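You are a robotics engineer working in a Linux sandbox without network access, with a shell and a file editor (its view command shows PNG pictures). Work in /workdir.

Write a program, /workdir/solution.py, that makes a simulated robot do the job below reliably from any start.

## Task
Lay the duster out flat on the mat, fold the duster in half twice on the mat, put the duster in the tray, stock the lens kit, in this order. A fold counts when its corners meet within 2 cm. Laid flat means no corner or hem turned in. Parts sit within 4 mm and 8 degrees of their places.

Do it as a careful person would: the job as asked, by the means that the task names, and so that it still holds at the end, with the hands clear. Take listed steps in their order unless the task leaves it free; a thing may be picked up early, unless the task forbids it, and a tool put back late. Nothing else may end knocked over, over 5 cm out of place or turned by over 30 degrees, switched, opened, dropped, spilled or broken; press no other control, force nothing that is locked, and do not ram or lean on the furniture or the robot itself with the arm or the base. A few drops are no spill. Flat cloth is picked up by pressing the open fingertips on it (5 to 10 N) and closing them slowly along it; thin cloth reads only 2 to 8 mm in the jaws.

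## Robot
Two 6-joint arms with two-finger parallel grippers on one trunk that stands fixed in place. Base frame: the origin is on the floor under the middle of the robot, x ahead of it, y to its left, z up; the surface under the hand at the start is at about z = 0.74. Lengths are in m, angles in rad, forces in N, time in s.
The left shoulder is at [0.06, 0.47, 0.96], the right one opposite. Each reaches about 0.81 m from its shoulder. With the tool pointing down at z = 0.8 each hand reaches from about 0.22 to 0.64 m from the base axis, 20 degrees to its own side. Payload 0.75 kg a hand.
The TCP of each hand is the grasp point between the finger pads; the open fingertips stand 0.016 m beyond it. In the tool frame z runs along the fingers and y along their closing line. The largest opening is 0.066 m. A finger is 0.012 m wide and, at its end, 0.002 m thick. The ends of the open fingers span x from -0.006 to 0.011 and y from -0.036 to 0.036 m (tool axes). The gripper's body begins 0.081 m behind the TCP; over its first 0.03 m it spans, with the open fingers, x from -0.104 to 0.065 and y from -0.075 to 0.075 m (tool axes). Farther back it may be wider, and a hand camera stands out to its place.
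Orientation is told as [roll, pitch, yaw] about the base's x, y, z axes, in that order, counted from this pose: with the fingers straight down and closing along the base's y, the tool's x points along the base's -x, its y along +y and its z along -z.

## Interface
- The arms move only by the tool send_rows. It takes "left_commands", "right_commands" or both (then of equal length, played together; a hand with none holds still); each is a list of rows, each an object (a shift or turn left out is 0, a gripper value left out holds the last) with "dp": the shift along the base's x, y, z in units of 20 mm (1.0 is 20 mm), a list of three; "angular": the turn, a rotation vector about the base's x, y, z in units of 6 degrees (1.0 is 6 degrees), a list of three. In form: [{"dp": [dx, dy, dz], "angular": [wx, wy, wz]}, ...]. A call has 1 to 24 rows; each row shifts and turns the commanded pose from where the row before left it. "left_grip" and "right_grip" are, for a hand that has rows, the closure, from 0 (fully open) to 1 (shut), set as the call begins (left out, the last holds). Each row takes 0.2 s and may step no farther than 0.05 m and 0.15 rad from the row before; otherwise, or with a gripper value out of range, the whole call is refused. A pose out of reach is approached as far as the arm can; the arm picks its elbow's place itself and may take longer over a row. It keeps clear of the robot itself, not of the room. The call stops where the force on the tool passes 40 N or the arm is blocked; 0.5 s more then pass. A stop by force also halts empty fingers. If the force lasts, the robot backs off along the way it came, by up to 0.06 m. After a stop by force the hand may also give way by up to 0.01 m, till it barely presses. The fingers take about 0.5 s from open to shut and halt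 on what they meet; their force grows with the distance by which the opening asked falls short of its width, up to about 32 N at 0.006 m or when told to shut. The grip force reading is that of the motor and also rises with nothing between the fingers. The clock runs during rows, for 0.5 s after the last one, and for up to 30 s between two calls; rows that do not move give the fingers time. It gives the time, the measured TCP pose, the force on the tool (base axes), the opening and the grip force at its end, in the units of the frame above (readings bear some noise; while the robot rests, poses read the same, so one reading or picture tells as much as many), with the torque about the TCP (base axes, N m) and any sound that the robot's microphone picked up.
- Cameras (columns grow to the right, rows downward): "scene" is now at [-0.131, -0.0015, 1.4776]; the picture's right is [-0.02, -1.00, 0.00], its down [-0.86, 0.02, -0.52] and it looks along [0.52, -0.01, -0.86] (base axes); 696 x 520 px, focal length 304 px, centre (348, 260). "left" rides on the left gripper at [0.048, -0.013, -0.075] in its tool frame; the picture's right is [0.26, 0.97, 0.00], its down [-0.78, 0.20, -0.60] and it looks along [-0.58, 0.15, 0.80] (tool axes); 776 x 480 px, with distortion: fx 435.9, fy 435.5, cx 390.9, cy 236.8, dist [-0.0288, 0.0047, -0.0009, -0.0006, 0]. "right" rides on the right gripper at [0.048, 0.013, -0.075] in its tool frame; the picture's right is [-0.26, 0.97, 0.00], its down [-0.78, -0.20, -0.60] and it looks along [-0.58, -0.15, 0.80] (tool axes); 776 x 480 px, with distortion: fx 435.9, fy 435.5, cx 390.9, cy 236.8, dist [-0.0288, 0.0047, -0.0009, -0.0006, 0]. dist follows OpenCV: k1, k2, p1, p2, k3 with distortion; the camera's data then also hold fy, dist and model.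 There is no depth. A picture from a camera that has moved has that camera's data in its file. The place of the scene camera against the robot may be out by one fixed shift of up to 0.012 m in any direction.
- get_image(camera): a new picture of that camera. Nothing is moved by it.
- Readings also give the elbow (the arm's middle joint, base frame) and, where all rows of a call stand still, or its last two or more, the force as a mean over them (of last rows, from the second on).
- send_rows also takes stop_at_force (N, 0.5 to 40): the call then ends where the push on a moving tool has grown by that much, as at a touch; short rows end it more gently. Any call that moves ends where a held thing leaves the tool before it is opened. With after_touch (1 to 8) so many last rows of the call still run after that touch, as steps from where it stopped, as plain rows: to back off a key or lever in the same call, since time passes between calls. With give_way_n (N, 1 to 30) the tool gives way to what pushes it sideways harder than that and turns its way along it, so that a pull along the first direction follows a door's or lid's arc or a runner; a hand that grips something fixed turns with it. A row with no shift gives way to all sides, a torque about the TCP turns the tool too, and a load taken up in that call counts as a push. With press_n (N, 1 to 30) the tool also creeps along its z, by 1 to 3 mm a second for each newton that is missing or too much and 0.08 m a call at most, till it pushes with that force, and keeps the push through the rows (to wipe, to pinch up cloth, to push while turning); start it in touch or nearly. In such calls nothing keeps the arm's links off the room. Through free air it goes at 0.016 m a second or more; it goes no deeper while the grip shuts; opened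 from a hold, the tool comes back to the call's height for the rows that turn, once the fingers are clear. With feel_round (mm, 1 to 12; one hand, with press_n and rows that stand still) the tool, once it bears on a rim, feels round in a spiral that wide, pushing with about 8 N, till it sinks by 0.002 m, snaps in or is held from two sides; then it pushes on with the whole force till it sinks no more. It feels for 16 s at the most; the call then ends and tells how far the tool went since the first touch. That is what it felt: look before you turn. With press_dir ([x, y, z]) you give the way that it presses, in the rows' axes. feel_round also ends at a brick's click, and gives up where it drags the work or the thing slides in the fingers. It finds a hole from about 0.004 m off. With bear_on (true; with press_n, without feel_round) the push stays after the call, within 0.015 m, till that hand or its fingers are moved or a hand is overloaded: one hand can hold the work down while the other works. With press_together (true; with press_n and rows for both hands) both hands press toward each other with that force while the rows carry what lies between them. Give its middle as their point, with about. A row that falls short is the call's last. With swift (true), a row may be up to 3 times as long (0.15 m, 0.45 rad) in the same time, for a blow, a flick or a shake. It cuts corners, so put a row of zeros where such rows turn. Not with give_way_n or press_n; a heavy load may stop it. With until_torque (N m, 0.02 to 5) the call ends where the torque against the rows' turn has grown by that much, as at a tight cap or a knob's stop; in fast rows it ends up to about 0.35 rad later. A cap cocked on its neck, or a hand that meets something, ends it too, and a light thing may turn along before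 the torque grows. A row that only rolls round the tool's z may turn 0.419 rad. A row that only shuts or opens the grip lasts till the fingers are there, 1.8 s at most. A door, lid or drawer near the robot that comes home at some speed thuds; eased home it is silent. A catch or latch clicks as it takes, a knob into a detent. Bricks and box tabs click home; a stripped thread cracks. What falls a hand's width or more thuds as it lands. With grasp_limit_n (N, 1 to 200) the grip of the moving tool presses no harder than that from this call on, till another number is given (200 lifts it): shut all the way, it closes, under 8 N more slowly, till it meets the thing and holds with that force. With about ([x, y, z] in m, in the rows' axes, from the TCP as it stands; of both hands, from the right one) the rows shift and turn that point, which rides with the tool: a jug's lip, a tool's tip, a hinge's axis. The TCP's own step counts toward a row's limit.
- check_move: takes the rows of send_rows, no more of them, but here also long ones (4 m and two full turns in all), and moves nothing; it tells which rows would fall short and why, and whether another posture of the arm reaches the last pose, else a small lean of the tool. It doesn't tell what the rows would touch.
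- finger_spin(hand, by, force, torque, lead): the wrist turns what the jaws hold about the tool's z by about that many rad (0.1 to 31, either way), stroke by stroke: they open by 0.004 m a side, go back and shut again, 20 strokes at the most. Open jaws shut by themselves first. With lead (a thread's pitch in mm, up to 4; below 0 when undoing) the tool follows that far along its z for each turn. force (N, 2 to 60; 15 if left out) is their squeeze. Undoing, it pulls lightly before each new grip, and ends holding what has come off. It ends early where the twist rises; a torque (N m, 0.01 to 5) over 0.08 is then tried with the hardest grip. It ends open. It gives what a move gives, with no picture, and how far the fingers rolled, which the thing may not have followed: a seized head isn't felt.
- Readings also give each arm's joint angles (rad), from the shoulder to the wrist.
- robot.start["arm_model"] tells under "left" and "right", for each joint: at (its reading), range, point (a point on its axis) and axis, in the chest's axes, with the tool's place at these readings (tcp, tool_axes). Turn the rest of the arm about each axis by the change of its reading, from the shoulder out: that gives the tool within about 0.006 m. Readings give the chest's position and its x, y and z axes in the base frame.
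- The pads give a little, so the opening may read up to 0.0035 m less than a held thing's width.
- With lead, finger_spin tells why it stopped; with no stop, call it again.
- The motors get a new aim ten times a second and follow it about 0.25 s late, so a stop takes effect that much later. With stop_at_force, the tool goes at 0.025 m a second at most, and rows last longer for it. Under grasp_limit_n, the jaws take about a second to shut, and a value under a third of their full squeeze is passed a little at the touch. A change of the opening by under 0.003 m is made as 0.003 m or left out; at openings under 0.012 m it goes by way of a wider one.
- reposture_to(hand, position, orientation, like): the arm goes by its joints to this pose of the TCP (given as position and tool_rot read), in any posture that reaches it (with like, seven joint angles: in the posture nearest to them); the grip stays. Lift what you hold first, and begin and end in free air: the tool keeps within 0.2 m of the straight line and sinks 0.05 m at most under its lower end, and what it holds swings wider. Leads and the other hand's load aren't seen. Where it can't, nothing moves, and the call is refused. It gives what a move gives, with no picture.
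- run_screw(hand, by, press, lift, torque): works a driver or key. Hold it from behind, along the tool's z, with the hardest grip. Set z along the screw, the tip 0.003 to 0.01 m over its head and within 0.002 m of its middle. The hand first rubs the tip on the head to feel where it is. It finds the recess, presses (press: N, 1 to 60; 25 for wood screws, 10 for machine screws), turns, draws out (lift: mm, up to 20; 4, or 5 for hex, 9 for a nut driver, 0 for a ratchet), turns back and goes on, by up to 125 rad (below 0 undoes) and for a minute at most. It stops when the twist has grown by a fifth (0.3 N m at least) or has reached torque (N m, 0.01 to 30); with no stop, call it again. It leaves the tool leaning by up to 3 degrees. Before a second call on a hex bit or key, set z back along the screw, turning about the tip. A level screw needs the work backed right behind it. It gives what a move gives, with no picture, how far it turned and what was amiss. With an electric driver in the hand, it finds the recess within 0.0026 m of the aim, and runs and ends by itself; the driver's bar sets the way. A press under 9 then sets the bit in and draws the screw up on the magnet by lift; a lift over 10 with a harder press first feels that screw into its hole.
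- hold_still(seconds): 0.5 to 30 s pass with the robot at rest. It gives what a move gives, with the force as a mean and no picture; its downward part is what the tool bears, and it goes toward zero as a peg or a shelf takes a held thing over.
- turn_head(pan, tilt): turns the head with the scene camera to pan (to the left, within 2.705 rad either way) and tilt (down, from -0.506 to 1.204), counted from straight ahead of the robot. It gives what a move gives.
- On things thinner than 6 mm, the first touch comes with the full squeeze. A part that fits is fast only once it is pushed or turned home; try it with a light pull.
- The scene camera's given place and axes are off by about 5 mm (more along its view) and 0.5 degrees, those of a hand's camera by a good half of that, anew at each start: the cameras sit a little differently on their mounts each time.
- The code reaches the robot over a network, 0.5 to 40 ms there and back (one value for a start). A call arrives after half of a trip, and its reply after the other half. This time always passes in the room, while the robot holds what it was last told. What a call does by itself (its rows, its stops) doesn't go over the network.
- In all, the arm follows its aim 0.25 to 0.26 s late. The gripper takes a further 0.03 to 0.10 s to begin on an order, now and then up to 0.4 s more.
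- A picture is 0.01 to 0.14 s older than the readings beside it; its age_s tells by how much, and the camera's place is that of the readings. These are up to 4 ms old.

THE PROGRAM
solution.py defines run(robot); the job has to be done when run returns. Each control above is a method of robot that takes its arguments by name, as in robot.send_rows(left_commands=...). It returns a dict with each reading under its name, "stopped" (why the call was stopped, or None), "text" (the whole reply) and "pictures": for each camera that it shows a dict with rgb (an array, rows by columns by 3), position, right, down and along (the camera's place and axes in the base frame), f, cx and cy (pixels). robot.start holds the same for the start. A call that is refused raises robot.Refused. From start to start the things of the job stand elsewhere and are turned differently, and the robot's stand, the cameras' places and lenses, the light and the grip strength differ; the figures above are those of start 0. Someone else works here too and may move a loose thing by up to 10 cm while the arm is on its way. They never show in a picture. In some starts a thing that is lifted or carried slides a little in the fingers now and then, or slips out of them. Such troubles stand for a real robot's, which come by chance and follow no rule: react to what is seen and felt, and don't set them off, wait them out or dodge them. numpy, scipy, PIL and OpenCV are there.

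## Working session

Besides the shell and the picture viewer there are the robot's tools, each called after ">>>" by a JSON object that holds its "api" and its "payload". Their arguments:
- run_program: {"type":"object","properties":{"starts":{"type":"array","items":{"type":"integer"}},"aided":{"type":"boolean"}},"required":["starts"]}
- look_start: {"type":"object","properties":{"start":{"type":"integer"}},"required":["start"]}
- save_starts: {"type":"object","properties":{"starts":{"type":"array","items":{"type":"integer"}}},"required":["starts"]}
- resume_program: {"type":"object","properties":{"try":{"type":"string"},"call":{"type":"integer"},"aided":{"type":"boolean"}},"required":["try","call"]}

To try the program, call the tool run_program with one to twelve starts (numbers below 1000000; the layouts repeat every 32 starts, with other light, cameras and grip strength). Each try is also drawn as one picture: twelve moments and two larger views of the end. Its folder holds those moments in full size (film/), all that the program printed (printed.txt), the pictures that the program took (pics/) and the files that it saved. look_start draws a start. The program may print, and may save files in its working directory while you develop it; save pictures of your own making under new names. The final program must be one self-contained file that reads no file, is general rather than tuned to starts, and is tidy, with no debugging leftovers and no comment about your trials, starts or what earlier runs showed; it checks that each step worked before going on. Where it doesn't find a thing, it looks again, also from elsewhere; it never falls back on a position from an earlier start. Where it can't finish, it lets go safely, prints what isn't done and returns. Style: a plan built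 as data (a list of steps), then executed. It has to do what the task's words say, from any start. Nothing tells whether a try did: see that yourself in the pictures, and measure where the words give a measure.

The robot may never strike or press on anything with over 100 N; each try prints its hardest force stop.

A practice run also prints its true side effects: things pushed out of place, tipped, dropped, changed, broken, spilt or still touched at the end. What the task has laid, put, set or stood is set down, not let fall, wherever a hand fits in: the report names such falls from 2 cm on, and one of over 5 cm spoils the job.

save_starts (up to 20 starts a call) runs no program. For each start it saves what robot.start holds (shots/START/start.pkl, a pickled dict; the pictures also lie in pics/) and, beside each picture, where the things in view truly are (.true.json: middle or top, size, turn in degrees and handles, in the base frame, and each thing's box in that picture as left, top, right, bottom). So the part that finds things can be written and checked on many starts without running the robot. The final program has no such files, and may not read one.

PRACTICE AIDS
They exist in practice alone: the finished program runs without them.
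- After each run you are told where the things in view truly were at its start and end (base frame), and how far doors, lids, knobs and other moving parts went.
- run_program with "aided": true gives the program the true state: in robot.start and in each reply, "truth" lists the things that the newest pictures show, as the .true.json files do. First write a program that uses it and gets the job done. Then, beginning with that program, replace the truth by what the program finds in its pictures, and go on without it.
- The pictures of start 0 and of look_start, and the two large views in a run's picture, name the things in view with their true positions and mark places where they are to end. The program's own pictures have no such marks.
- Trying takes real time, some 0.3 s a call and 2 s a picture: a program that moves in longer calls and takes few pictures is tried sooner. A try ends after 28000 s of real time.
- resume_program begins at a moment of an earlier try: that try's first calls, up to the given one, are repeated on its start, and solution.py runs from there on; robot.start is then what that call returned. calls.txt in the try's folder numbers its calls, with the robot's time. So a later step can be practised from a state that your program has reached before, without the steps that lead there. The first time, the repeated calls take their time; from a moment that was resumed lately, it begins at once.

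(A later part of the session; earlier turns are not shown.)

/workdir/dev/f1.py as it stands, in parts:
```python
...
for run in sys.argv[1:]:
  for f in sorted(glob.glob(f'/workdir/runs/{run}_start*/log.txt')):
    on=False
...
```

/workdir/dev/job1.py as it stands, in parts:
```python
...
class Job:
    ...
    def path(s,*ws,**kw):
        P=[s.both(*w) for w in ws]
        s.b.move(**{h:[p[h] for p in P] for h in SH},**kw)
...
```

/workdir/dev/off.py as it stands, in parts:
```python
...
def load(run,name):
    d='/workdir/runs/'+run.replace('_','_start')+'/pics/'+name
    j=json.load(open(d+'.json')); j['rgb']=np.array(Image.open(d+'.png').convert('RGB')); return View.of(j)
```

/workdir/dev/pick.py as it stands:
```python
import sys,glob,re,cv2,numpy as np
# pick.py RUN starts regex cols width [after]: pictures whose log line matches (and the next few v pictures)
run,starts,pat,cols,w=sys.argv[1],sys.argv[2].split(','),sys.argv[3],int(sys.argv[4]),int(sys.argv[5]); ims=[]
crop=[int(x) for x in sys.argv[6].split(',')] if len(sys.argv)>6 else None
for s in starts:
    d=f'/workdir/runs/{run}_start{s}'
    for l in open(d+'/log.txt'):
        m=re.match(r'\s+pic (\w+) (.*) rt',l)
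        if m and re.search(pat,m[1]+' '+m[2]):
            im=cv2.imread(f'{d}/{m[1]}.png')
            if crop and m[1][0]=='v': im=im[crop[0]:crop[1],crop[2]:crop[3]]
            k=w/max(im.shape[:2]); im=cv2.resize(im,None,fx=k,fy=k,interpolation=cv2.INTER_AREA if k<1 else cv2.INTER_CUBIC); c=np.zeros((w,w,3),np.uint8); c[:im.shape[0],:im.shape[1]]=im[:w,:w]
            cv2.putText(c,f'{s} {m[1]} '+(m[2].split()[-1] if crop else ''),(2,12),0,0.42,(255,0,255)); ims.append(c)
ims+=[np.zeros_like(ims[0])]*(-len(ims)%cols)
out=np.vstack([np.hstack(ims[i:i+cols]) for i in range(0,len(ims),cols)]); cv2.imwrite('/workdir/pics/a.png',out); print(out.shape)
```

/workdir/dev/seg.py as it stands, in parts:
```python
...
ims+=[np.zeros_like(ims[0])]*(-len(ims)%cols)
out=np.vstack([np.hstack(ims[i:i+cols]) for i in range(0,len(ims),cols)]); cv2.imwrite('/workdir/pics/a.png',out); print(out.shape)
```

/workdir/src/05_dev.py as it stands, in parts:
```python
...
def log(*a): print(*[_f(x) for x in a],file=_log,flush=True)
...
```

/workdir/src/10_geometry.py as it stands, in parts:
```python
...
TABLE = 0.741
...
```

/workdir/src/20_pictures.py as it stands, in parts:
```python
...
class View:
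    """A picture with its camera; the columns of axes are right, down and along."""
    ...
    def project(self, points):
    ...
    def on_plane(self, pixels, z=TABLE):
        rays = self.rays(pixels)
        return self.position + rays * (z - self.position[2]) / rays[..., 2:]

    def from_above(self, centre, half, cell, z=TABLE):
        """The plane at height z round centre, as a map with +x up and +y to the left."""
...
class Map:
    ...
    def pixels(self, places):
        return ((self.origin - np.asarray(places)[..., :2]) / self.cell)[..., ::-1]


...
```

```bash
cd /workdir; cat > dev/f3.py <<'EOF'
import sys,glob,re,ast,numpy as np
def lists(l):
    m=re.search(r'\[\[[-\d\., \[\]]+?\]\]',l); return np.array(ast.literal_eval(m.group(0))) if m else None
for d in sorted(glob.glob(f'/workdir/runs/{sys.argv[1]}_start*')):
    out=[d.split('start')[1]]; step=''
    for l in open(d+'/log.txt'):
        w=l.split()
        if l.startswith('STEP'): step=l
        if l.startswith('DONE lay'): out.append(f'\n  flat@{w[-8] if 0 else re.findall(r" (\d+) ",l)[0]}')
        if l.startswith('R FOLD1') or l.startswith('DONE fold the duster once') or l.startswith('FAILED fold the duster once'):
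            pass
        if l.startswith('R FOLD1') or l.startswith('R EVEN') or l.startswith('BARE'):
            c=lists(l[l.index('[['):]) if '[[' in l else None
            if c is None or len(c)<4: continue
            o=np.argsort(-c[:,0]); pairs=[]
            for a,b in (o[:2],o[2:]):
                if c[a,2]<c[b,2]: a,b=b,a
                pairs.append(tuple(((c[a]-c[b])[:2]*1000).round().astype(int).tolist()))
            tag='F1' if 'FOLD1' in l else f'e{w[2]}:{float(w[3])*1000:.0f}' if 'EVEN' in l else f'\n     bare:{float(w[3])*1000:.0f}'
            out.append(f'{tag}{pairs}'.replace(' ',''))
        if l.startswith('SHUT') and 'again' in step: out.append(f'{w[2][0]}w{float(w[3])*1000:.1f}/{w[4]}')
        if l.startswith('CLOSED') and 'again' in step: out.append(f'{w[2][0]}c{float(w[3])*1000:.1f}')
        if l.startswith('R end'):
            c=lists(l); o=np.argsort(-c[:,2]); c=c[o]
            out.append('\n     END '+str(((c-[*c[-1,:2],0.741])*1000).round().astype(int).tolist())+' max %d'%(np.linalg.norm(c[:,None,:2]-c[:,:2],axis=2).max()*1000))
        if l.startswith('TROUBLE'): out.append('!'+' '.join(w[1:7]))
        if l.startswith('FAILED'): out.append('FAILED:'+w[4])
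    print(*out)
EOF
python3 dev/f3.py 097
```

```text
3 
  flat@222 F1[(2,2),(4,4)] e0:2[(2,2),(4,4)] e1:0[(2,2),(4,4)] 
bare:0[(2,2),(4,4)] 
bare:24[(-2,3),(18,8)] !310 the duster's edge is not FAILED:again 
bare:23[(-2,3),(17,7)] lc0.0 rc4.2 lw0.0/14.7 rw2.3/33.6 lc3.6 lw2.1/32.8 
     END [[-6, 5, 9], [10, -5, 3], [9, 4, 2], [0, 0, 0]] max 18
35 
  flat@141 F1[(7,-4),(3,-38)] e0:0[(7,-4),(3,-38)] e1:0[(7,-4),(3,-38)] FAILED:once 
  flat@299 F1[(28,-49),(-19,1)] !354 the duster's edge is not FAILED:once
37 
  flat@147 F1[(6,-2),(5,2)] e0:2[(6,-2),(5,2)] e1:0[(6,-2),(5,2)] 
bare:0[(6,-2),(5,2)] 
bare:19[(1,-2),(14,3)] lc2.2 rc2.5 lw2.2/10.3 rw2.5/4.5 
     END [[12, 5, 9], [8, -2, 7], [5, 15, 6], [0, 0, 0]] max 17 
  flat@438 F1[(3,-1),(4,1)] e0:4[(3,-1),(4,1)] e1:0[(3,-1),(4,1)] 
bare:0[(3,-1),(4,1)] 
bare:24[(-3,-1),(15,2)] lc2.2 rc2.0 lw2.2/10.4 rw2.0/6.6 
     END [[8, 13, 6], [6, 21, 5], [-8, 33, 0], [0, 0, 0]] max 33 FAILED:again
39 
  flat@159 F1[(-9,4),(1,-4)] e0:0[(-9,4),(1,-4)] e1:5[(-9,4),(1,-4)] 
bare:0[(-9,4),(1,-4)] 
bare:27[(-12,4),(10,-2)] lc3.8 rc2.0 lw1.6/32.1 rw2.0/31.7 
     END [[2, 4, 19], [4, 15, 6], [5, -4, 1], [0, 0, 1]] max 19 
  flat@416 F1[(-13,6),(0,-19)] e0:0[(-13,6),(0,-19)] e1:20[(-13,6),(0,-19)] e0:0[(-13,6),(1,2)] e1:0[(-13,6),(1,2)] 
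bare:0[(-13,6),(1,2)] 
bare:18[(-15,1),(13,8)] lc2.2 rc7.6 lw2.2/6.9 rw1.8/22.4 
     END [[28, -3, 12], [36, 1, 7], [18, 22, 4], [0, 0, 1]] max 36 FAILED:again
40
42 
  flat@348 F1[(8,20),(16,28)] e0:0[(8,20),(16,28)] e1:0[(8,20),(16,28)] FAILED:once 
  flat@500 F1[(-17,6),(-11,1)] e0:8[(-17,6),(-11,1)] e1:2[(-15,-5),(-13,-2)]
43 
  flat@167 F1[(-2,3),(-1,15)] e0:0[(-2,3),(-1,15)] e1:0[(-2,3),(-1,15)] 
bare:0[(-2,3),(-1,15)] 
bare:8[(-6,-3),(-9,-22)] 
bare:22[(-13,-5),(-18,-24)] lc2.9 rc4.7 lw2.6/3.5 rw4.4/2.7 
     END [[-39, 14, 13], [-30, 18, 3], [-33, -24, 1], [0, 0, 0]] max 42
44 
  flat@122 F1[(-4,-1),(1,-2)] e0:0[(-4,-1),(1,-2)] e1:3[(-4,-1),(1,-2)] 
bare:0[(-4,-1),(1,-2)] 
bare:23[(-12,-4),(9,0)] lc7.8 rc7.8 lw3.0/21.3 rw5.9/19.8 
     END [[9, -5, 13], [12, 7, 2], [7, -3, 1], [0, 0, 1]] max 13 
  flat@368 F1[(-2,8),(0,-4)] e0:0[(-2,8),(0,-4)] e1:4[(-2,8),(0,-4)] 
bare:0[(-2,8),(0,-4)] 
bare:14[(-6,4),(7,-1)] lc3.7 rc6.7 lw3.3/7.9 rw2.2/26.3 
     END [[-1, -6, 11], [2, -16, 1], [-5, -14, 0], [0, 0, 0]] max 16 FAILED:again
45 
  flat@161 F1[(4,-12),(0,-2)] e0:0[(4,-12),(0,-2)] e1:3[(4,-12),(0,-2)] 
bare:0[(4,-12),(0,-2)] 
bare:11[(9,-12),(7,-2)] 
bare:17[(12,-13),(10,-2)] lc2.5 rc2.5 lw2.2/26.1 rw2.5/3.0 
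     END [[-11, -19, 0], [-13, -9, 0], [16, -7, 0], [0, 0, 0]] max 29 
  flat@407 F1[(9,-33),(7,-14)] e0:26[(9,-33),(7,-14)] e1:7[(6,6),(6,-12)] e0:0[(6,6),(6,-12)] FAILED:once
47 
  flat@293 F1[(14,-6),(19,11)] e0:3[(14,-6),(19,11)] e1:0[(14,-6),(19,11)] FAILED:once
48 
  flat@118 F1[(-1,-3),(3,-1)] e0:2[(-1,-3),(3,-1)] e1:1[(-1,-3),(3,-1)] 
bare:0[(-1,-3),(3,-1)] 
bare:27[(-12,-3),(17,4)] lc4.7 rc2.8 lw1.5/22.3 rw2.8/4.0 
     END [[-4, 18, 11], [3, 35, 2], [-28, -30, 0], [0, 0, 0]] max 72
6 
  flat@125 F1[(4,-12),(10,11)] e0:11[(4,-12),(10,11)] e1:0[(2,11),(6,12)] e0:0[(2,11),(6,12)] 
bare:0[(2,11),(6,12)] 
bare:17[(2,-2),(20,18)] lc2.0 rc2.0 lw2.0/11.7 rw2.0/33.0 
     END [[18, -35, 5], [19, -44, 4], [-2, -75, 1], [0, 0, 0]] max 75 FAILED:again 
  flat@482 F1[(-18,8),(18,30)] e0:0[(-18,8),(18,30)] !538 the duster's edge is not FAILED:once
```

```bash
cd /workdir; cat > dev/cl.py <<'EOF'
import sys,glob,pickle,numpy as np,cv2
sys.path.insert(0,'/workdir')
src=''.join(open(f'/workdir/src/{f}').read() for f in ['10_geometry.py','20_pictures.py','25_fitting.py'])
exec(src)
tiles=[]
for f in sorted(glob.glob(f'/workdir/runs/{sys.argv[1]}_start*/close_*.pkl')):
    out,c,corners=pickle.load(open(f,'rb'))
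    for k,v in enumerate(out):
        v=View(*v); ch=v.from_above(c[:,:2].mean(0)-[0.01,0.01],0.06,0.0004,TABLE+0.002); im=ch.rgb.copy()
        for q in c[np.argsort(-c[:,2])]: cv2.circle(im,tuple(int(round(x)) for x in ch.pixels(v.on_plane(v.project(q),TABLE+0.002))),2,(255,0,0),-1)
        cv2.putText(im,f.split('start')[1][:2]+' %d'%(np.linalg.norm(c[:,None,:2]-c[:,:2],axis=2).max()*1000),(2,12),0,0.5,(255,255,255)); tiles.append(im)
n=6; tiles+=[np.zeros_like(tiles[0])]*(-len(tiles)%n)
cv2.imwrite('/workdir/pics/a.png',np.vstack([np.hstack(tiles[i:i+n]) for i in range(0,len(tiles),n)])[...,::-1])
EOF
python3 dev/cl.py 097
```

```text
(no output)
```

View /workdir/pics/a.png

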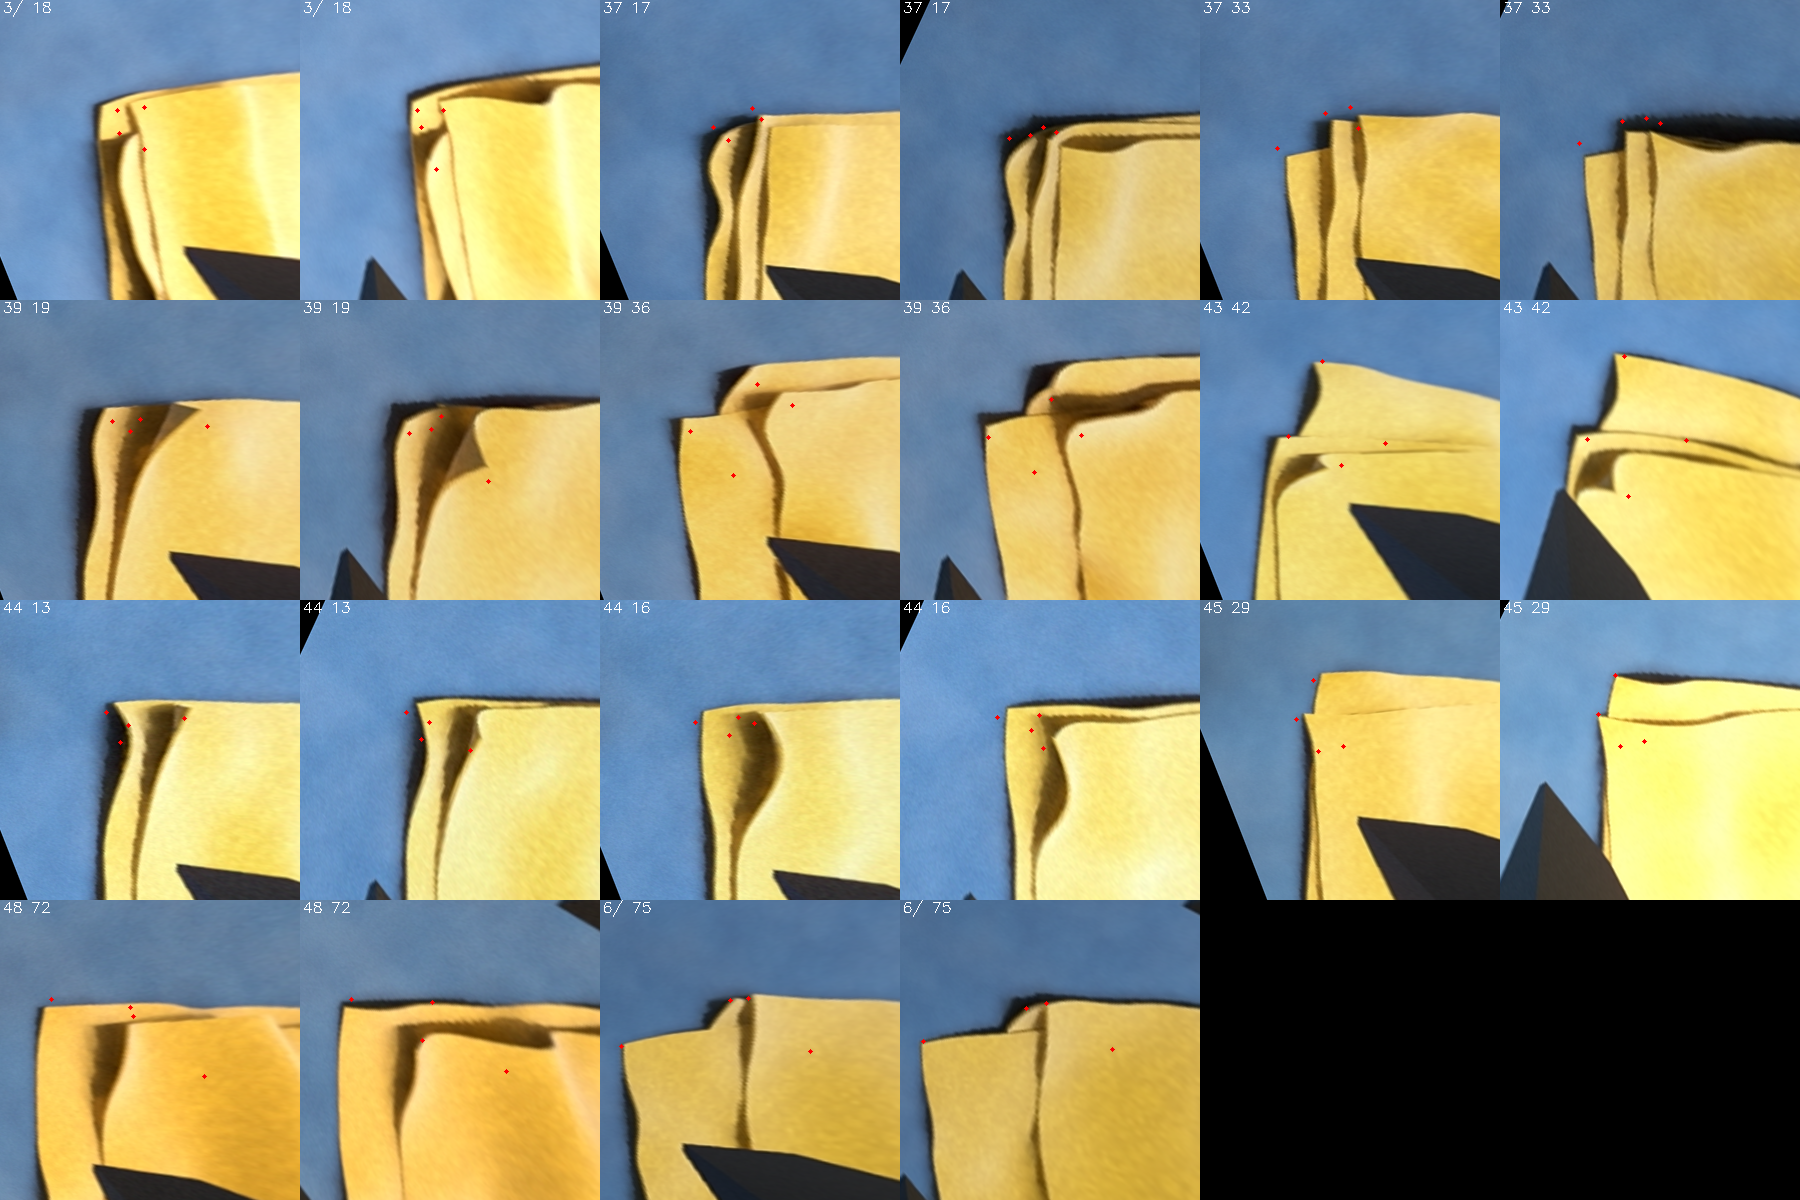

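```bash
cd /workdir; cat > dev/f3.py <<'EOF'
import sys,glob,re,ast,numpy as np
def lists(l):
    m=re.search(r'\[\[[-\d\., \[\]]+?\]\]',l)
    c=np.array(ast.literal_eval(m.group(0))) if m else None
    return c if c is not None and c.shape==(4,3) else None
def mm(v): return '('+','.join(str(int(round(x*1000))) for x in v)+')'
verbose=len(sys.argv)>2
for d in sorted(glob.glob(f'/workdir/runs/{sys.argv[1]}_start*')):
    out=[d.split('start')[1]]; step=''; ids=None
    for l in open(d+'/log.txt'):
        w=l.split(); c=lists(l) if '[[' in l and not l.startswith('  >') else None
        if l.startswith('STEP'): step=l
        if l.startswith('DONE lay'): out.append(f'\n flat@{re.findall(r" (\d+) ",l)[0]}')
        if l.startswith('SLACK'):
            o=np.argsort(c[:,0]); T=sorted(o[:2],key=lambda i:-c[i,1]); B=sorted(o[2:],key=lambda i:-c[i,1]); ids=[T[0],B[0],B[1],T[1]]  # Tfar Bfar Bnear Tnear
        if c is not None and ids: Tf,Bf,Bn,Tn=c[ids]
        if c is not None and ids and (l.startswith('R FOLD1') or l.startswith('R EVEN') or l.startswith('BARE')):
            tag='F1' if 'FOLD1' in l else f'e{w[2]}:{float(w[3])*1000:.0f}' if 'EVEN' in l else f'bare:{float(w[3])*1000:.0f}'
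            t=mm((Tf-Bf)[:2])+mm((Tn-Bn)[:2]); out.append(tag+(t if t!=locals().get('last') else '')); last=t
        if 'again' in step and ids:
            if l.startswith('BARE'): c0=c[ids]
            if l.startswith('SHUT'): out.append(f'{w[2][0]}w{float(w[3])*1000:.1f}/{w[4]}'); shut=c[ids]-c0
            if l.startswith('HUNG') and verbose and c is not None: out.append('\n     shut '+' '.join(mm(v[:2]) for v in shut)+'  hung '+' '.join(mm(v-Bn) for v in (Tf,Bf,Tn)))
            if l.startswith('DOWN') and verbose and c is not None: out.append('down '+' '.join(mm((v-Bn)[:2]) for v in (Tf,Bf,Tn)))
            if l.startswith('R end') or l.startswith('R TIDY'): out.append(f'\n     {w[1]} Tf'+mm(Tf-[*Bn[:2],0.741])+' Bf'+mm(Bf-[*Bn[:2],0.741])+' Tn'+mm((Tn-Bn)[:2])+' max %d'%(np.linalg.norm(c[:,None,:2]-c[:,:2],axis=2).max()*1000))
        if l.startswith('TROUBLE'): out.append('!'+' '.join(w[1:7]))
        if l.startswith('FAILED'): out.append('FAILED:'+w[4])
    print(*out)
EOF
python3 dev/f3.py 097 v; python3 dev/pick.py 097 3,37,39,43,44,45,48,6 'v_.*(end|uneven)' 10 190
```

```text
(570, 1900, 3)Traceback (most recent call last):
  File "/workdir/dev/f3.py", line 11, in <module>
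    w=l.split(); c=lists(l) if '[[' in l and not l.startswith('  >') else None
                   ~~~~~^^^
  File "/workdir/dev/f3.py", line 4, in lists
    c=np.array(ast.literal_eval(m.group(0))) if m else None
               ~~~~~~~~~~~~~~~~^^^^^^^^^^^^
    node_or_string = parse(node_or_string.lstrip(" \t"), mode='eval')
    return compile(source, filename, mode, flags,
                   _feature_version=feature_version, optimize=optimize)
  File "<unknown>", line 1
    [[[0.16, -0.43, 0.05], [3.7, 2.6, 5.9]]
    ^
SyntaxError: '[' was never closed
```

View /workdir/pics/a.png

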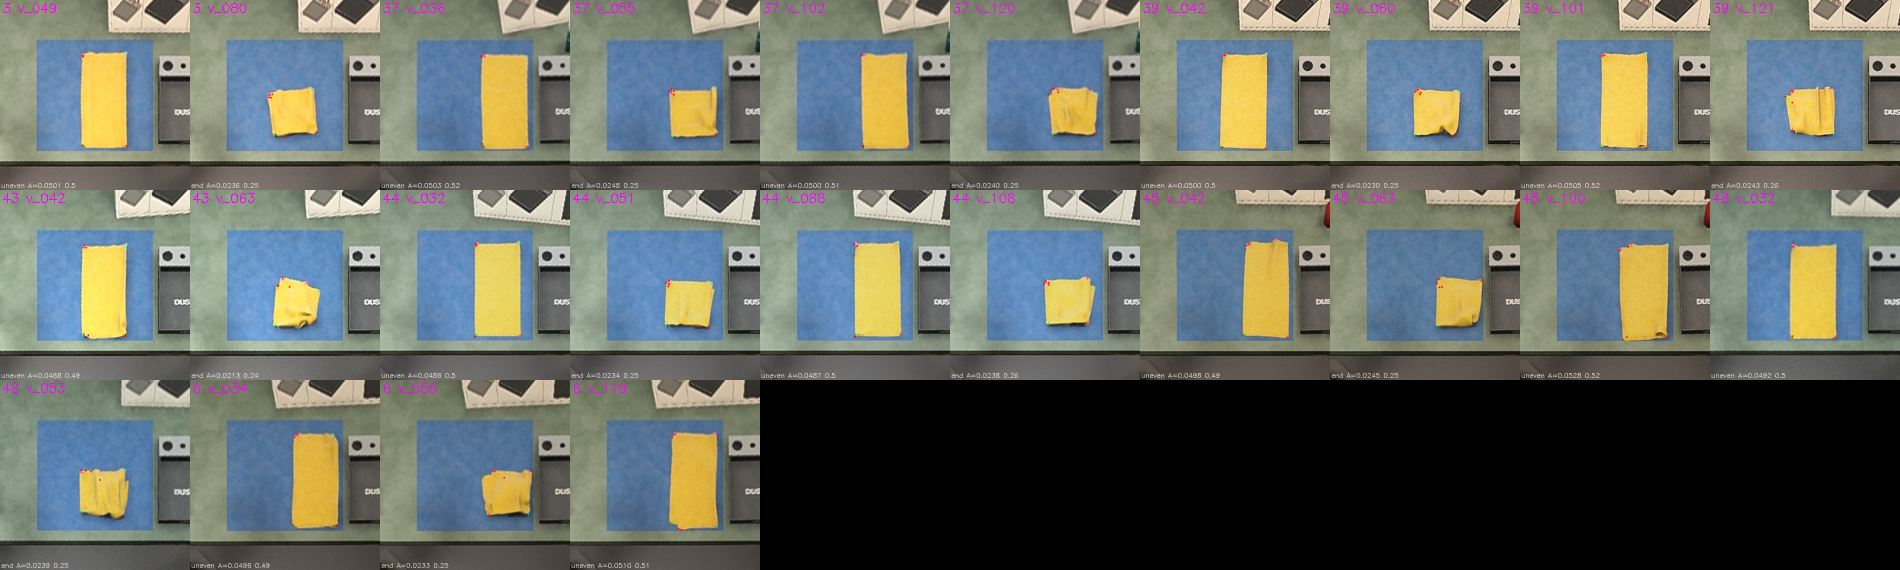

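```bash
cd /workdir; sed -i "s/if '\[\[' in l and not l.startswith('  >') else None/if '[[' in l and l.startswith(('SLACK','R ','BARE','SHUT','HUNG','DOWN')) else None/" dev/f3.py; python3 dev/f3.py 097 v
```

```text
3 
 flat@222 F1(2,2)(4,4) e0:2 e1:0 bare:0 bare:24(-2,3)(18,8) !310 the duster's edge is not FAILED:again bare:23(-2,3)(17,7) lw0.0/14.7 rw2.3/33.6 lw2.1/32.8 
     shut (-23,-2) (-32,2) (27,10) (23,3)  hung (16,-5,13) (7,0,30) (-10,-17,10) down (0,-8) (-16,0) (-9,-4) 
     end Tf(1,-9,3) Bf(-15,1,9) Tn(-9,-4) max 18
35 
 flat@141 F1(7,-4)(-3,38) e0:0 e1:0 FAILED:once 
 flat@299 F1(-28,49)(-19,1) !354 the duster's edge is not FAILED:once
37 
 flat@147 F1(6,-2)(5,2) e0:2 e1:0 bare:0 bare:19(1,-2)(14,3) lw2.2/10.3 rw2.5/4.5 
     shut (-14,-6) (-13,0) (19,3) (18,0)  hung (1,-14,0) (3,-11,-9) (-21,0,6) down (5,-17) (8,-10) (-4,-15) 
     end Tf(3,-17,7) Bf(7,-10,9) Tn(-5,-15) max 17 
 flat@438 F1(3,-1)(4,1) e0:4 e1:0 bare:0 bare:24(-3,-1)(15,2) lw2.2/10.4 rw2.0/6.6 
     shut (-9,-1) (-15,3) (20,5) (14,1)  hung (36,-16,-2) (23,-6,-6) (4,-16,0) down (16,-20) (14,-12) (8,-33) 
     end Tf(16,-20,6) Bf(14,-12,5) Tn(8,-33) max 33 FAILED:again
39 
 flat@159 F1(-9,4)(1,-4) e0:0 e1:5 bare:0 bare:27(-12,4)(10,-2) lw1.6/32.1 rw2.0/31.7 
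     shut (-8,-7) (-16,4) (19,-13) (13,-14)  hung (16,11,5) (13,17,1) (-32,5,8) down (-1,8) (0,21) (-5,4) 
     end Tf(-3,8,19) Bf(-1,19,6) Tn(-5,4) max 19 
 flat@416 F1(-13,6)(0,-19) e0:0 e1:20 e0:0(-13,6)(1,2) e1:0 bare:0 bare:18(-15,1)(13,8) lw2.2/6.9 rw1.8/22.4 
     shut (-18,12) (-37,21) (21,0) (8,-4)  hung (41,-8,23) (6,29,21) (-40,-21,1) down (-11,-5) (-20,21) (-36,-1) 
     end Tf(-8,-4,12) Bf(-18,21,4) Tn(-36,-1) max 36 FAILED:again
40
42 
 flat@348 F1(8,20)(16,28) e0:0 e1:0 FAILED:once 
 flat@500 F1(17,-6)(11,-1) e0:8 e1:2(15,5)(13,2)
43 
 flat@167 F1(-2,3)(-1,15) e0:0 e1:0 bare:0 bare:8(-6,-3)(9,22) bare:22(-13,-5)(18,24) lw2.6/3.5 rw4.4/2.7 
     shut (-19,-6) (-21,-1) (14,8) (10,0)  hung (13,16,39) (10,22,33) (-10,-25,20) down (-36,16) (-32,21) (-34,-26) 
     end Tf(-39,14,13) Bf(-30,18,3) Tn(-33,-24) max 42
44 
 flat@122 F1(-4,-1)(1,-2) e0:0 e1:3 bare:0 bare:23(-12,-4)(9,0) lw3.0/21.3 rw5.9/19.8 
     shut (-8,1) (-16,5) (19,-5) (12,-7)  hung (20,-9,9) (1,5,2) (-10,3,10) down (3,4) (5,15) (-6,2) 
     end Tf(2,-2,13) Bf(5,10,2) Tn(-7,3) max 13 
 flat@368 F1(-2,8)(0,-4) e0:0 e1:4 bare:0 bare:14(-6,4)(7,-1) lw3.3/7.9 rw2.2/26.3 
     shut (-9,-6) (-14,2) (18,-14) (12,-16)  hung (19,-1,8) (8,13,1) (-3,-1,5) down (-4,9) (-2,16) (-7,2) 
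     end Tf(-3,10,11) Bf(-2,16,0) Tn(-7,2) max 16 FAILED:again
45 
 flat@161 F1(-4,12)(0,-2) e0:0 e1:3 bare:0 bare:11(-9,12)(7,-2) bare:17(-12,13)(10,-2) lw2.2/26.1 rw2.5/3.0 
     shut (-9,-2) (-12,5) (28,0) (21,-2)  hung (8,7,-2) (-2,1,-30) (-8,-16,-1) down (13,9) (29,2) (2,-10) 
     end Tf(13,9,0) Bf(29,2,0) Tn(2,-10) max 29 
 flat@407 F1(9,-33)(7,-14) e0:26 e1:7(6,6)(6,-12) e0:0 FAILED:once
47 
 flat@293 F1(14,-6)(19,11) e0:3 e1:0 FAILED:once
48 
 flat@118 F1(-1,-3)(3,-1) e0:2 e1:1 bare:0 bare:27(-12,-3)(17,4) lw1.5/22.3 rw2.8/4.0 
     shut (-14,-2) (-15,2) (17,-12) (14,-16)  hung (50,7,16) (20,33,1) (-30,-21,14) down (-1,15) (3,36) (-27,-30) 
     end Tf(-4,18,11) Bf(3,35,2) Tn(-28,-30) max 72
6 
 flat@125 F1(4,-12)(10,11) e0:11 e1:0(2,11)(6,12) e0:0 bare:0 bare:17(2,-2)(20,18) lw2.0/11.7 rw2.0/33.0 
     shut (-39,-9) (-28,7) (23,-3) (22,-12)  hung (12,8,17) (4,32,16) (-32,-42,0) down (1,-9) (-18,35) (-20,-40) 
     end Tf(1,-9,4) Bf(-18,35,0) Tn(-20,-40) max 75 FAILED:again 
 flat@482 F1(-18,8)(-18,-30) e0:0 !538 the duster's edge is not FAILED:once
```

```bash
cd /workdir; cat > dev/le.py <<'EOF'
import sys,glob,pickle,re,ast,numpy as np,cv2
src=''.join(open(f'/workdir/src/{f}').read() for f in ['10_geometry.py','20_pictures.py','25_fitting.py'])
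exec(src)
def samples(run):
    for d in sorted(glob.glob(f'/workdir/runs/{run}_start*')):
        txt=open(d+'/log.txt').read().split('\n'); files=sorted(glob.glob(d+'/ledge_*.pkl'),key=lambda f:int(f.split('_')[-1][:-4])); k=-1; ids=None
        for l in txt:
            if l.startswith('SLACK'):
                c=np.array(ast.literal_eval(l[l.index('[['):])); o=np.argsort(c[:,0]); T=sorted(o[:2],key=lambda i:-c[i,1]); B=sorted(o[2:],key=lambda i:-c[i,1]); ids=[T[0],B[0],B[1],T[1]]
            if l.startswith('LEDGE'): k+=1
            if l.startswith('SHEET uneven'): sides=ast.literal_eval(re.search(r'\]\] (\[[^\]]*\])',l).group(1))
            if l.startswith('R EVEN'):
                *v,point,outward,z,c=pickle.load(open(files[k],'rb')); end=int(l.split()[2]); c=c[ids]
                yield d.split('start')[1],View(*v),point,outward,end,(c[0],c[1]) if end==0 else (c[3],c[2]),float(l.split()[3]),sides
if __name__=='__main__':
    tiles=[]
    for s,v,point,outward,end,(T,B),ledge,sides in sorted(samples(sys.argv[1]),key=lambda x:(x[5][0]-x[5][1])[1]):
        ch=v.from_above(point+[0.02*(1-2*end),-0.012],0.045,0.0004,TABLE+0.001); im=np.ascontiguousarray(np.rot90(ch.rgb))
        for q,col in ((T,(255,0,0)),(B,(0,255,0))):
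            p=ch.pixels(v.on_plane(v.project(q),TABLE+0.001)); cv2.circle(im,(int(p[1]),int(im.shape[0]-1-p[0])),2,col,-1)
        cv2.putText(im,f'{s} e{end} {((T-B)[:2]*1000).round().astype(int).tolist()} L{ledge*1000:.0f} w{sides[2*end]*1000:.0f}',(2,220),0,0.45,(255,255,255)); tiles.append(im)
    n=8; tiles+=[np.zeros_like(tiles[0])]*(-len(tiles)%n)
    cv2.imwrite('/workdir/pics/a.png',np.vstack([np.hstack(tiles[i:i+n]) for i in range(0,len(tiles),n)])[...,::-1])
EOF
python3 dev/le.py 097
```

```text
(no output)
```

View /workdir/pics/a.png

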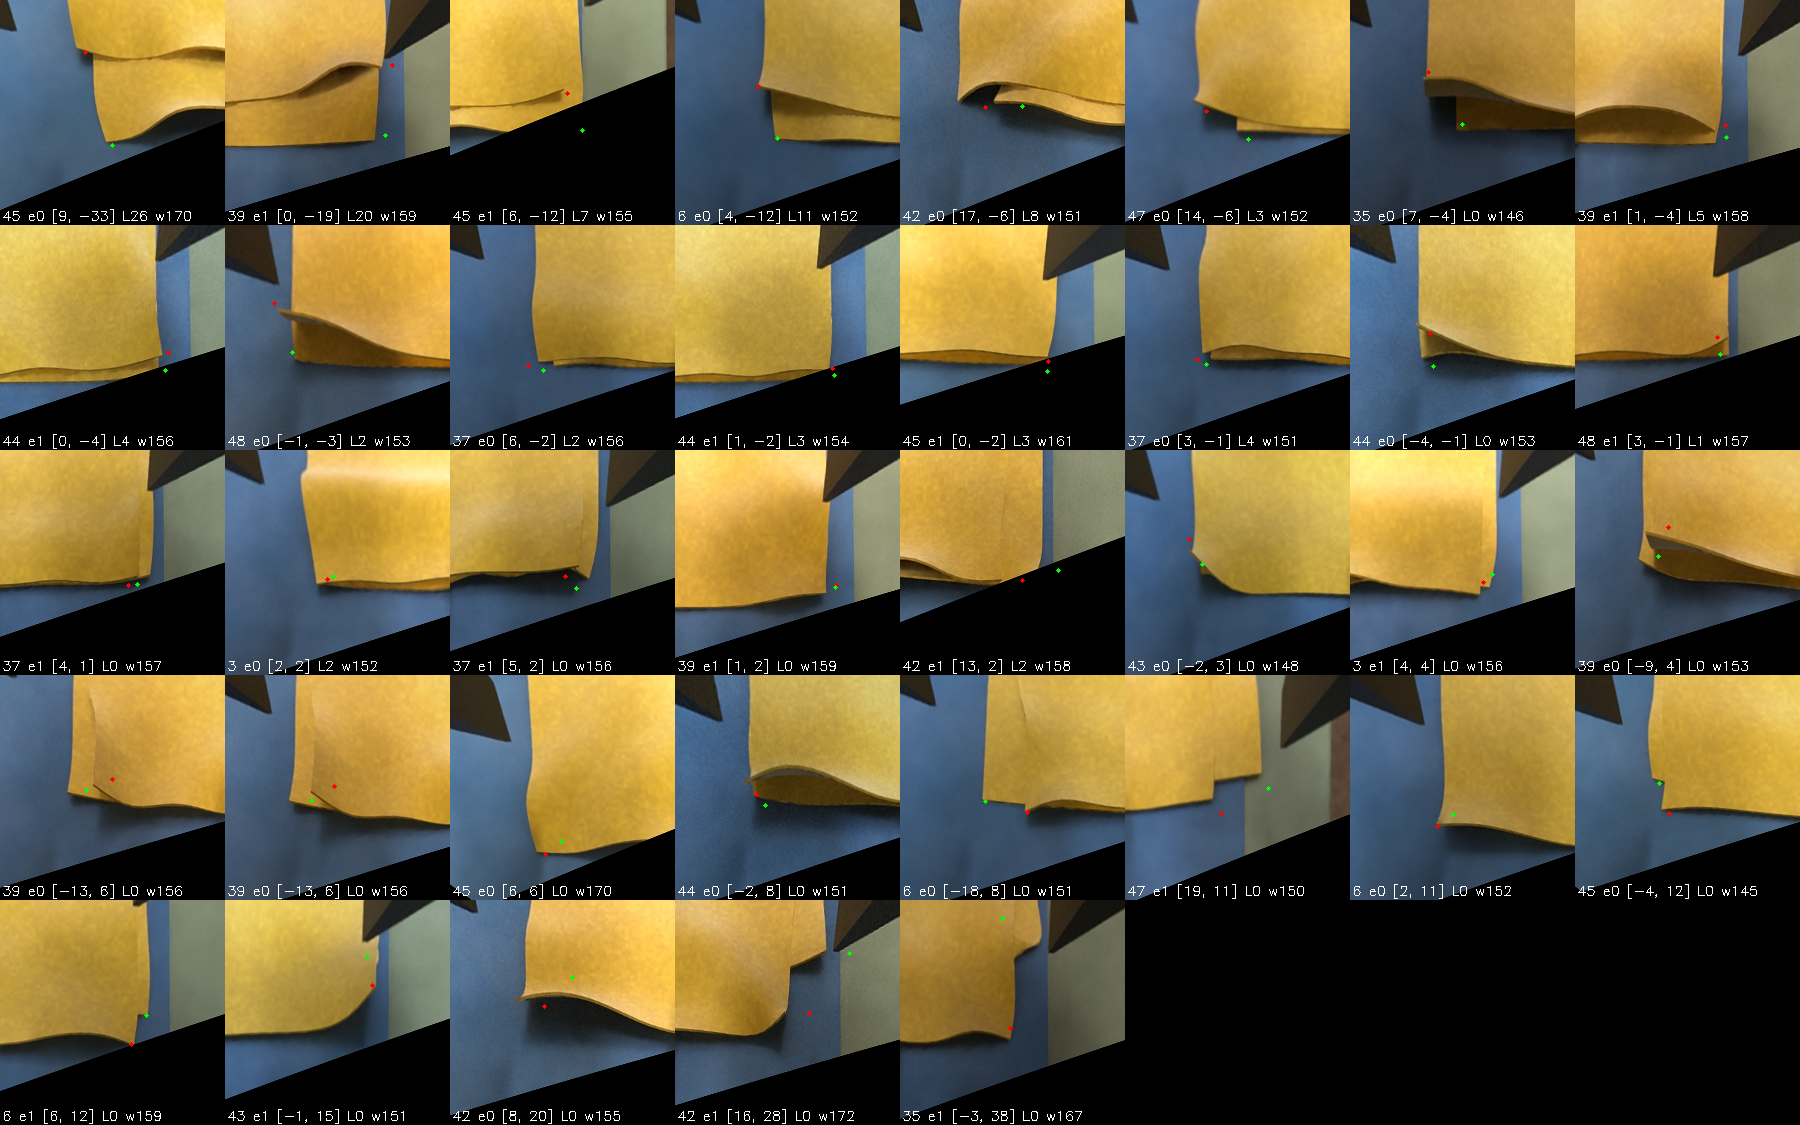

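```bash
cd /workdir; for s in 45 6 39; do awk '/^R EVEN/{if($4>0.008){f=1;n=0}} f{print; n++; if(n>16){f=0;exit}}' runs/097_start$s/log.txt | grep -v 'pic \|LEDGE' | cut -c1-170; echo; done; sed -n 1,60p src/25_fitting.py
```

```text
R EVEN 0 0.0258 [[0.275, 0.161, 0.744], [0.282, 0.147, 0.746], [0.595, 0.141, 0.745], [0.586, 0.174, 0.741]]
  > 453 588.0 l [0.563, 0.134, 0.773] [-87, 1, -30] F[-4.5, 2.5, 1.5] w0.0558/0.2  
  > 454 589.9 l [0.57, 0.131, 0.777] [-87, 2, -30] F[-1.4, 1.2, 1.3] w0.0558/0.0  
  > 455 591.8 l [0.568, 0.135, 0.772] [-86, 2, -30] F[-3.4, 1.2, 0.6] w0.0558/0.0  
  > 456 594.3 l [0.568, 0.131, 0.764] [-87, 2, -31] F[-2.9, 0.9, 2.9] w0.0558/0.1  
  > 457 595.6 l [0.569, 0.131, 0.763] [-86, 2, -31] F[-6.1, 3.6, 8.1] w0.0562/1.1  
TOUCH ['left', [-0.7, 2.4], [0.9, 0.3, -0.1], [-6.1, 3.6, 8.1]]
  > 458 597.1 l [0.566, 0.141, 0.764] [-87, 2, -32] F[3.7, -5.0, 8.2] w0.0554/0.0  
  > 459 598.3 l [0.566, 0.151, 0.764] [-87, 2, -32] F[3.6, -5.3, 8.3] w0.0558/0.1  
  > 460 599.2 l [0.566, 0.154, 0.764] [-87, 2, -32] F[2.4, -5.1, 9.2] w0.0558/0.4  
SLID [-2.732, 22.222] [[0.275, 0.161, 0.743], [0.279, 0.146, 0.745], [0.594, 0.158, 0.741], [0.586, 0.174, 0.741]]
  > 461 600.1 l [0.569, 0.176, 0.765] [-87, 1, -30] F[4.8, -1.8, -2.0] w0.0558/0.0  
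  > 462 602.0 l [0.31, 0.165, 0.804] [-86, 3, -30] F[0.9, -1.7, -1.6] w0.0558/0.2  
R EVEN 1 0.0074 [[0.275, 0.161, 0.743], [0.281, 0.149, 0.746], [0.593, 0.181, 0.742], [0.587, 0.175, 0.741]]
  > 465 604.1 l [0.559, 0.168, 0.787] [-87, 2, -30] F[-3.6, 2.0, 0.8] w0.0558/0.1  

R EVEN 0 0.011 [[0.597, 0.156, 0.741], [0.282, 0.152, 0.741], [0.292, 0.163, 0.741], [0.601, 0.144, 0.749]]
  > 179 248.9 l [0.57, 0.138, 0.776] [-90, 0, -30] F[-0.9, 0.4, 1.2] w0.0558/0.1  
  > 180 250.9 l [0.573, 0.139, 0.773] [-90, 0, -30] F[-0.6, 0.1, 1.7] w0.0558/0.1  
  > 181 252.8 l [0.571, 0.141, 0.773] [-89, 0, -30] F[-4.6, 0.9, 1.4] w0.0558/0.1  
  > 182 255.3 l [0.573, 0.139, 0.762] [-90, 0, -30] F[-4.8, 2.6, 4.4] w0.0558/0.2  
  > 183 256.7 l [0.573, 0.139, 0.762] [-90, 0, -31] F[-4.7, 2.1, 7.2] w0.0561/1.1  
TOUCH ['left', [-0.4, 1.3], [0.8, 0.2, 0.1], [-4.7, 2.1, 7.2]]
  > 184 257.6 l [0.574, 0.139, 0.762] [-90, 0, -31] F[2.4, -2.7, 8.8] w0.0558/0.0  
  > 185 258.7 l [0.572, 0.143, 0.762] [-90, 1, -32] F[3.8, -4.3, 5.9] w0.0558/0.0  
  > 186 259.6 l [0.572, 0.144, 0.762] [-91, 0, -32] F[3.2, -5.3, 7.2] w0.0558/0.6  
  > 187 260.4 l [0.573, 0.146, 0.762] [-91, 0, -32] F[2.7, -5.6, 7.7] w0.0558/0.7  
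SLID [-0.892, 6.932] [[0.597, 0.156, 0.741], [0.282, 0.152, 0.741], [0.292, 0.163, 0.741], [0.6, 0.151, 0.741]]
  > 188 261.3 l [0.573, 0.167, 0.762] [-90, -1, -30] F[5.0, -1.8, -0.9] w0.0558/0.1  
  > 189 263.2 l [0.324, 0.169, 0.804] [-89, 1, -30] F[1.8, -1.2, -1.7] w0.0558/0.0  
R EVEN 1 0.0 [[0.597, 0.156, 0.741], [0.282, 0.152, 0.741], [0.288, 0.164, 0.741], [0.599, 0.167, 0.748]]

R EVEN 1 0.0201 [[0.285, 0.116, 0.748], [0.591, 0.133, 0.754], [0.604, 0.127, 0.744], [0.285, 0.135, 0.741]]
  > 463 621.8 l [0.323, 0.116, 0.785] [-91, 0, -30] F[-0.9, 2.3, 1.1] w0.056/0.1  
  > 464 623.8 l [0.322, 0.111, 0.775] [-92, -1, -30] F[-1.0, 0.9, 1.5] w0.056/0.0  
  > 465 625.7 l [0.326, 0.112, 0.776] [-92, -1, -30] F[-1.2, 0.3, 0.6] w0.056/0.1  
  > 466 628.3 l [0.326, 0.112, 0.763] [-92, -1, -31] F[-1.0, 1.6, 6.4] w0.056/0.2  
  > 467 629.6 l [0.326, 0.112, 0.763] [-92, 0, -31] F[-2.9, 2.7, 8.7] w0.056/0.1  
TOUCH ['left', [-2.1, 1.5], [0.7, 0.3, -0.0], [-2.9, 2.7, 8.7]]
  > 468 631.0 l [0.326, 0.122, 0.762] [-92, 0, -31] F[0.8, -4.2, 7.5] w0.056/0.0  
  > 469 631.9 l [0.327, 0.128, 0.762] [-92, 0, -31] F[0.7, -5.2, 7.8] w0.0562/0.0  
SLID [0.254, 16.135] [[0.285, 0.128, 0.741], [0.591, 0.133, 0.754], [0.604, 0.127, 0.744], [0.285, 0.137, 0.741]]
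  > 470 632.9 l [0.326, 0.139, 0.774] [-92, -1, -30] F[1.1, -1.4, -2.4] w0.056/0.0  
  > 471 634.8 l [0.572, 0.136, 0.79] [-91, -1, -30] F[-4.6, 2.5, 0.8] w0.056/0.0  
R EVEN 0 0.0 [[0.286, 0.139, 0.744], [0.591, 0.133, 0.754], [0.604, 0.127, 0.744], [0.285, 0.137, 0.741]]
  > 474 637.0 l [0.327, 0.14, 0.786] [-91, -1, -29] F[2.7, -2.1, -1.7] w0.056/0.1  



# ---------------------------------------------------------------- fitting shapes to pictures

def log_colours(view, blur=0.8):
    return np.log(cv2.GaussianBlur(view.rgb.astype(np.float32), (0, 0), blur) + 12)


def read_at(picture, view, points):
    """The picture's values where it shows these points; not a number outside it."""
    pixels = np.clip(view.project(points), -1e4, 1e4).astype(np.float32).reshape(len(points), -1, 2)
    values = cv2.remap(picture, pixels[..., 0], pixels[..., 1], cv2.INTER_LINEAR, borderValue=[np.nan] * 4)
    return values.reshape(points.shape[:-1] + picture.shape[2:])


def grid_round(centre, half, step):
    lines = [middle + np.arange(-reach, reach + pace / 2, pace) for middle, reach, pace in zip(centre, half, step)]
    return np.stack(np.meshgrid(*lines), -1).reshape(-1, len(centre))


def fit(score, guess, spread, blurs):
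    """The values near a guess that score best, and their score.

    Ever closer swarms of values are tried; score also takes the width of the edges that it is to look for.
    """
    random = np.random.default_rng(0)
    middle, scatter = np.zeros(len(guess)), np.eye(len(guess))
    for blur in np.geomspace(*blurs, 14):
        tries = random.multivariate_normal(middle, scatter, 300)
        scores = score(guess + tries * spread, blur) - 0.004 * np.sum(tries ** 2, axis=1)
        best = tries[np.argsort(-scores)[:40]]
        scatter = 0.3 * scatter + 0.7 * (best - middle).T @ (best - middle) / len(best)
        middle = best.mean(0)
    found = guess + middle * spread
    return found, score(found[None], blurs[1])[0]


FINGER_EDGES = [((0.0146, 0.045, -0.0135), (0.0075, 0.0353, 0.0165), (1, 0, 0.6)),
                ((0.0075, 0.0333, 0.0165), (-0.0023, 0.0333, 0.0165), (0, -1, 0)),
                ((-0.0023, 0.0333, 0.0165), (-0.0076, 0.0333, -0.0135), (0, -1, 0))]


def camera_offset(views):
    """How far a hand's camera sits from its given place, by the open fingers in views in the tool's frame."""
    light = np.max([log_colours(view).mean(2) for view in views], axis=0)
    points = np.vstack([np.linspace(start, end, 13)[1:-1] for start, end, _ in FINGER_EDGES])
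    outward = np.repeat([way for _, _, way in FINGER_EDGES], 11, axis=0)
    points, outward = (np.vstack([one, one * [1, -1, 1]]) for one in (points, outward))

    def score(offsets, blur):
        outside, inside = (read_at(light, views[0], points - offsets[:, None] + way * blur * outward) for way in (1, -1))
        return np.nan_to_num((outside - inside) / (np.abs(outside - inside) + 0.3)).mean(1)

    return fit(score, np.zeros(3), np.full(3, 0.004), (0.003, 0.0003))[0]
```

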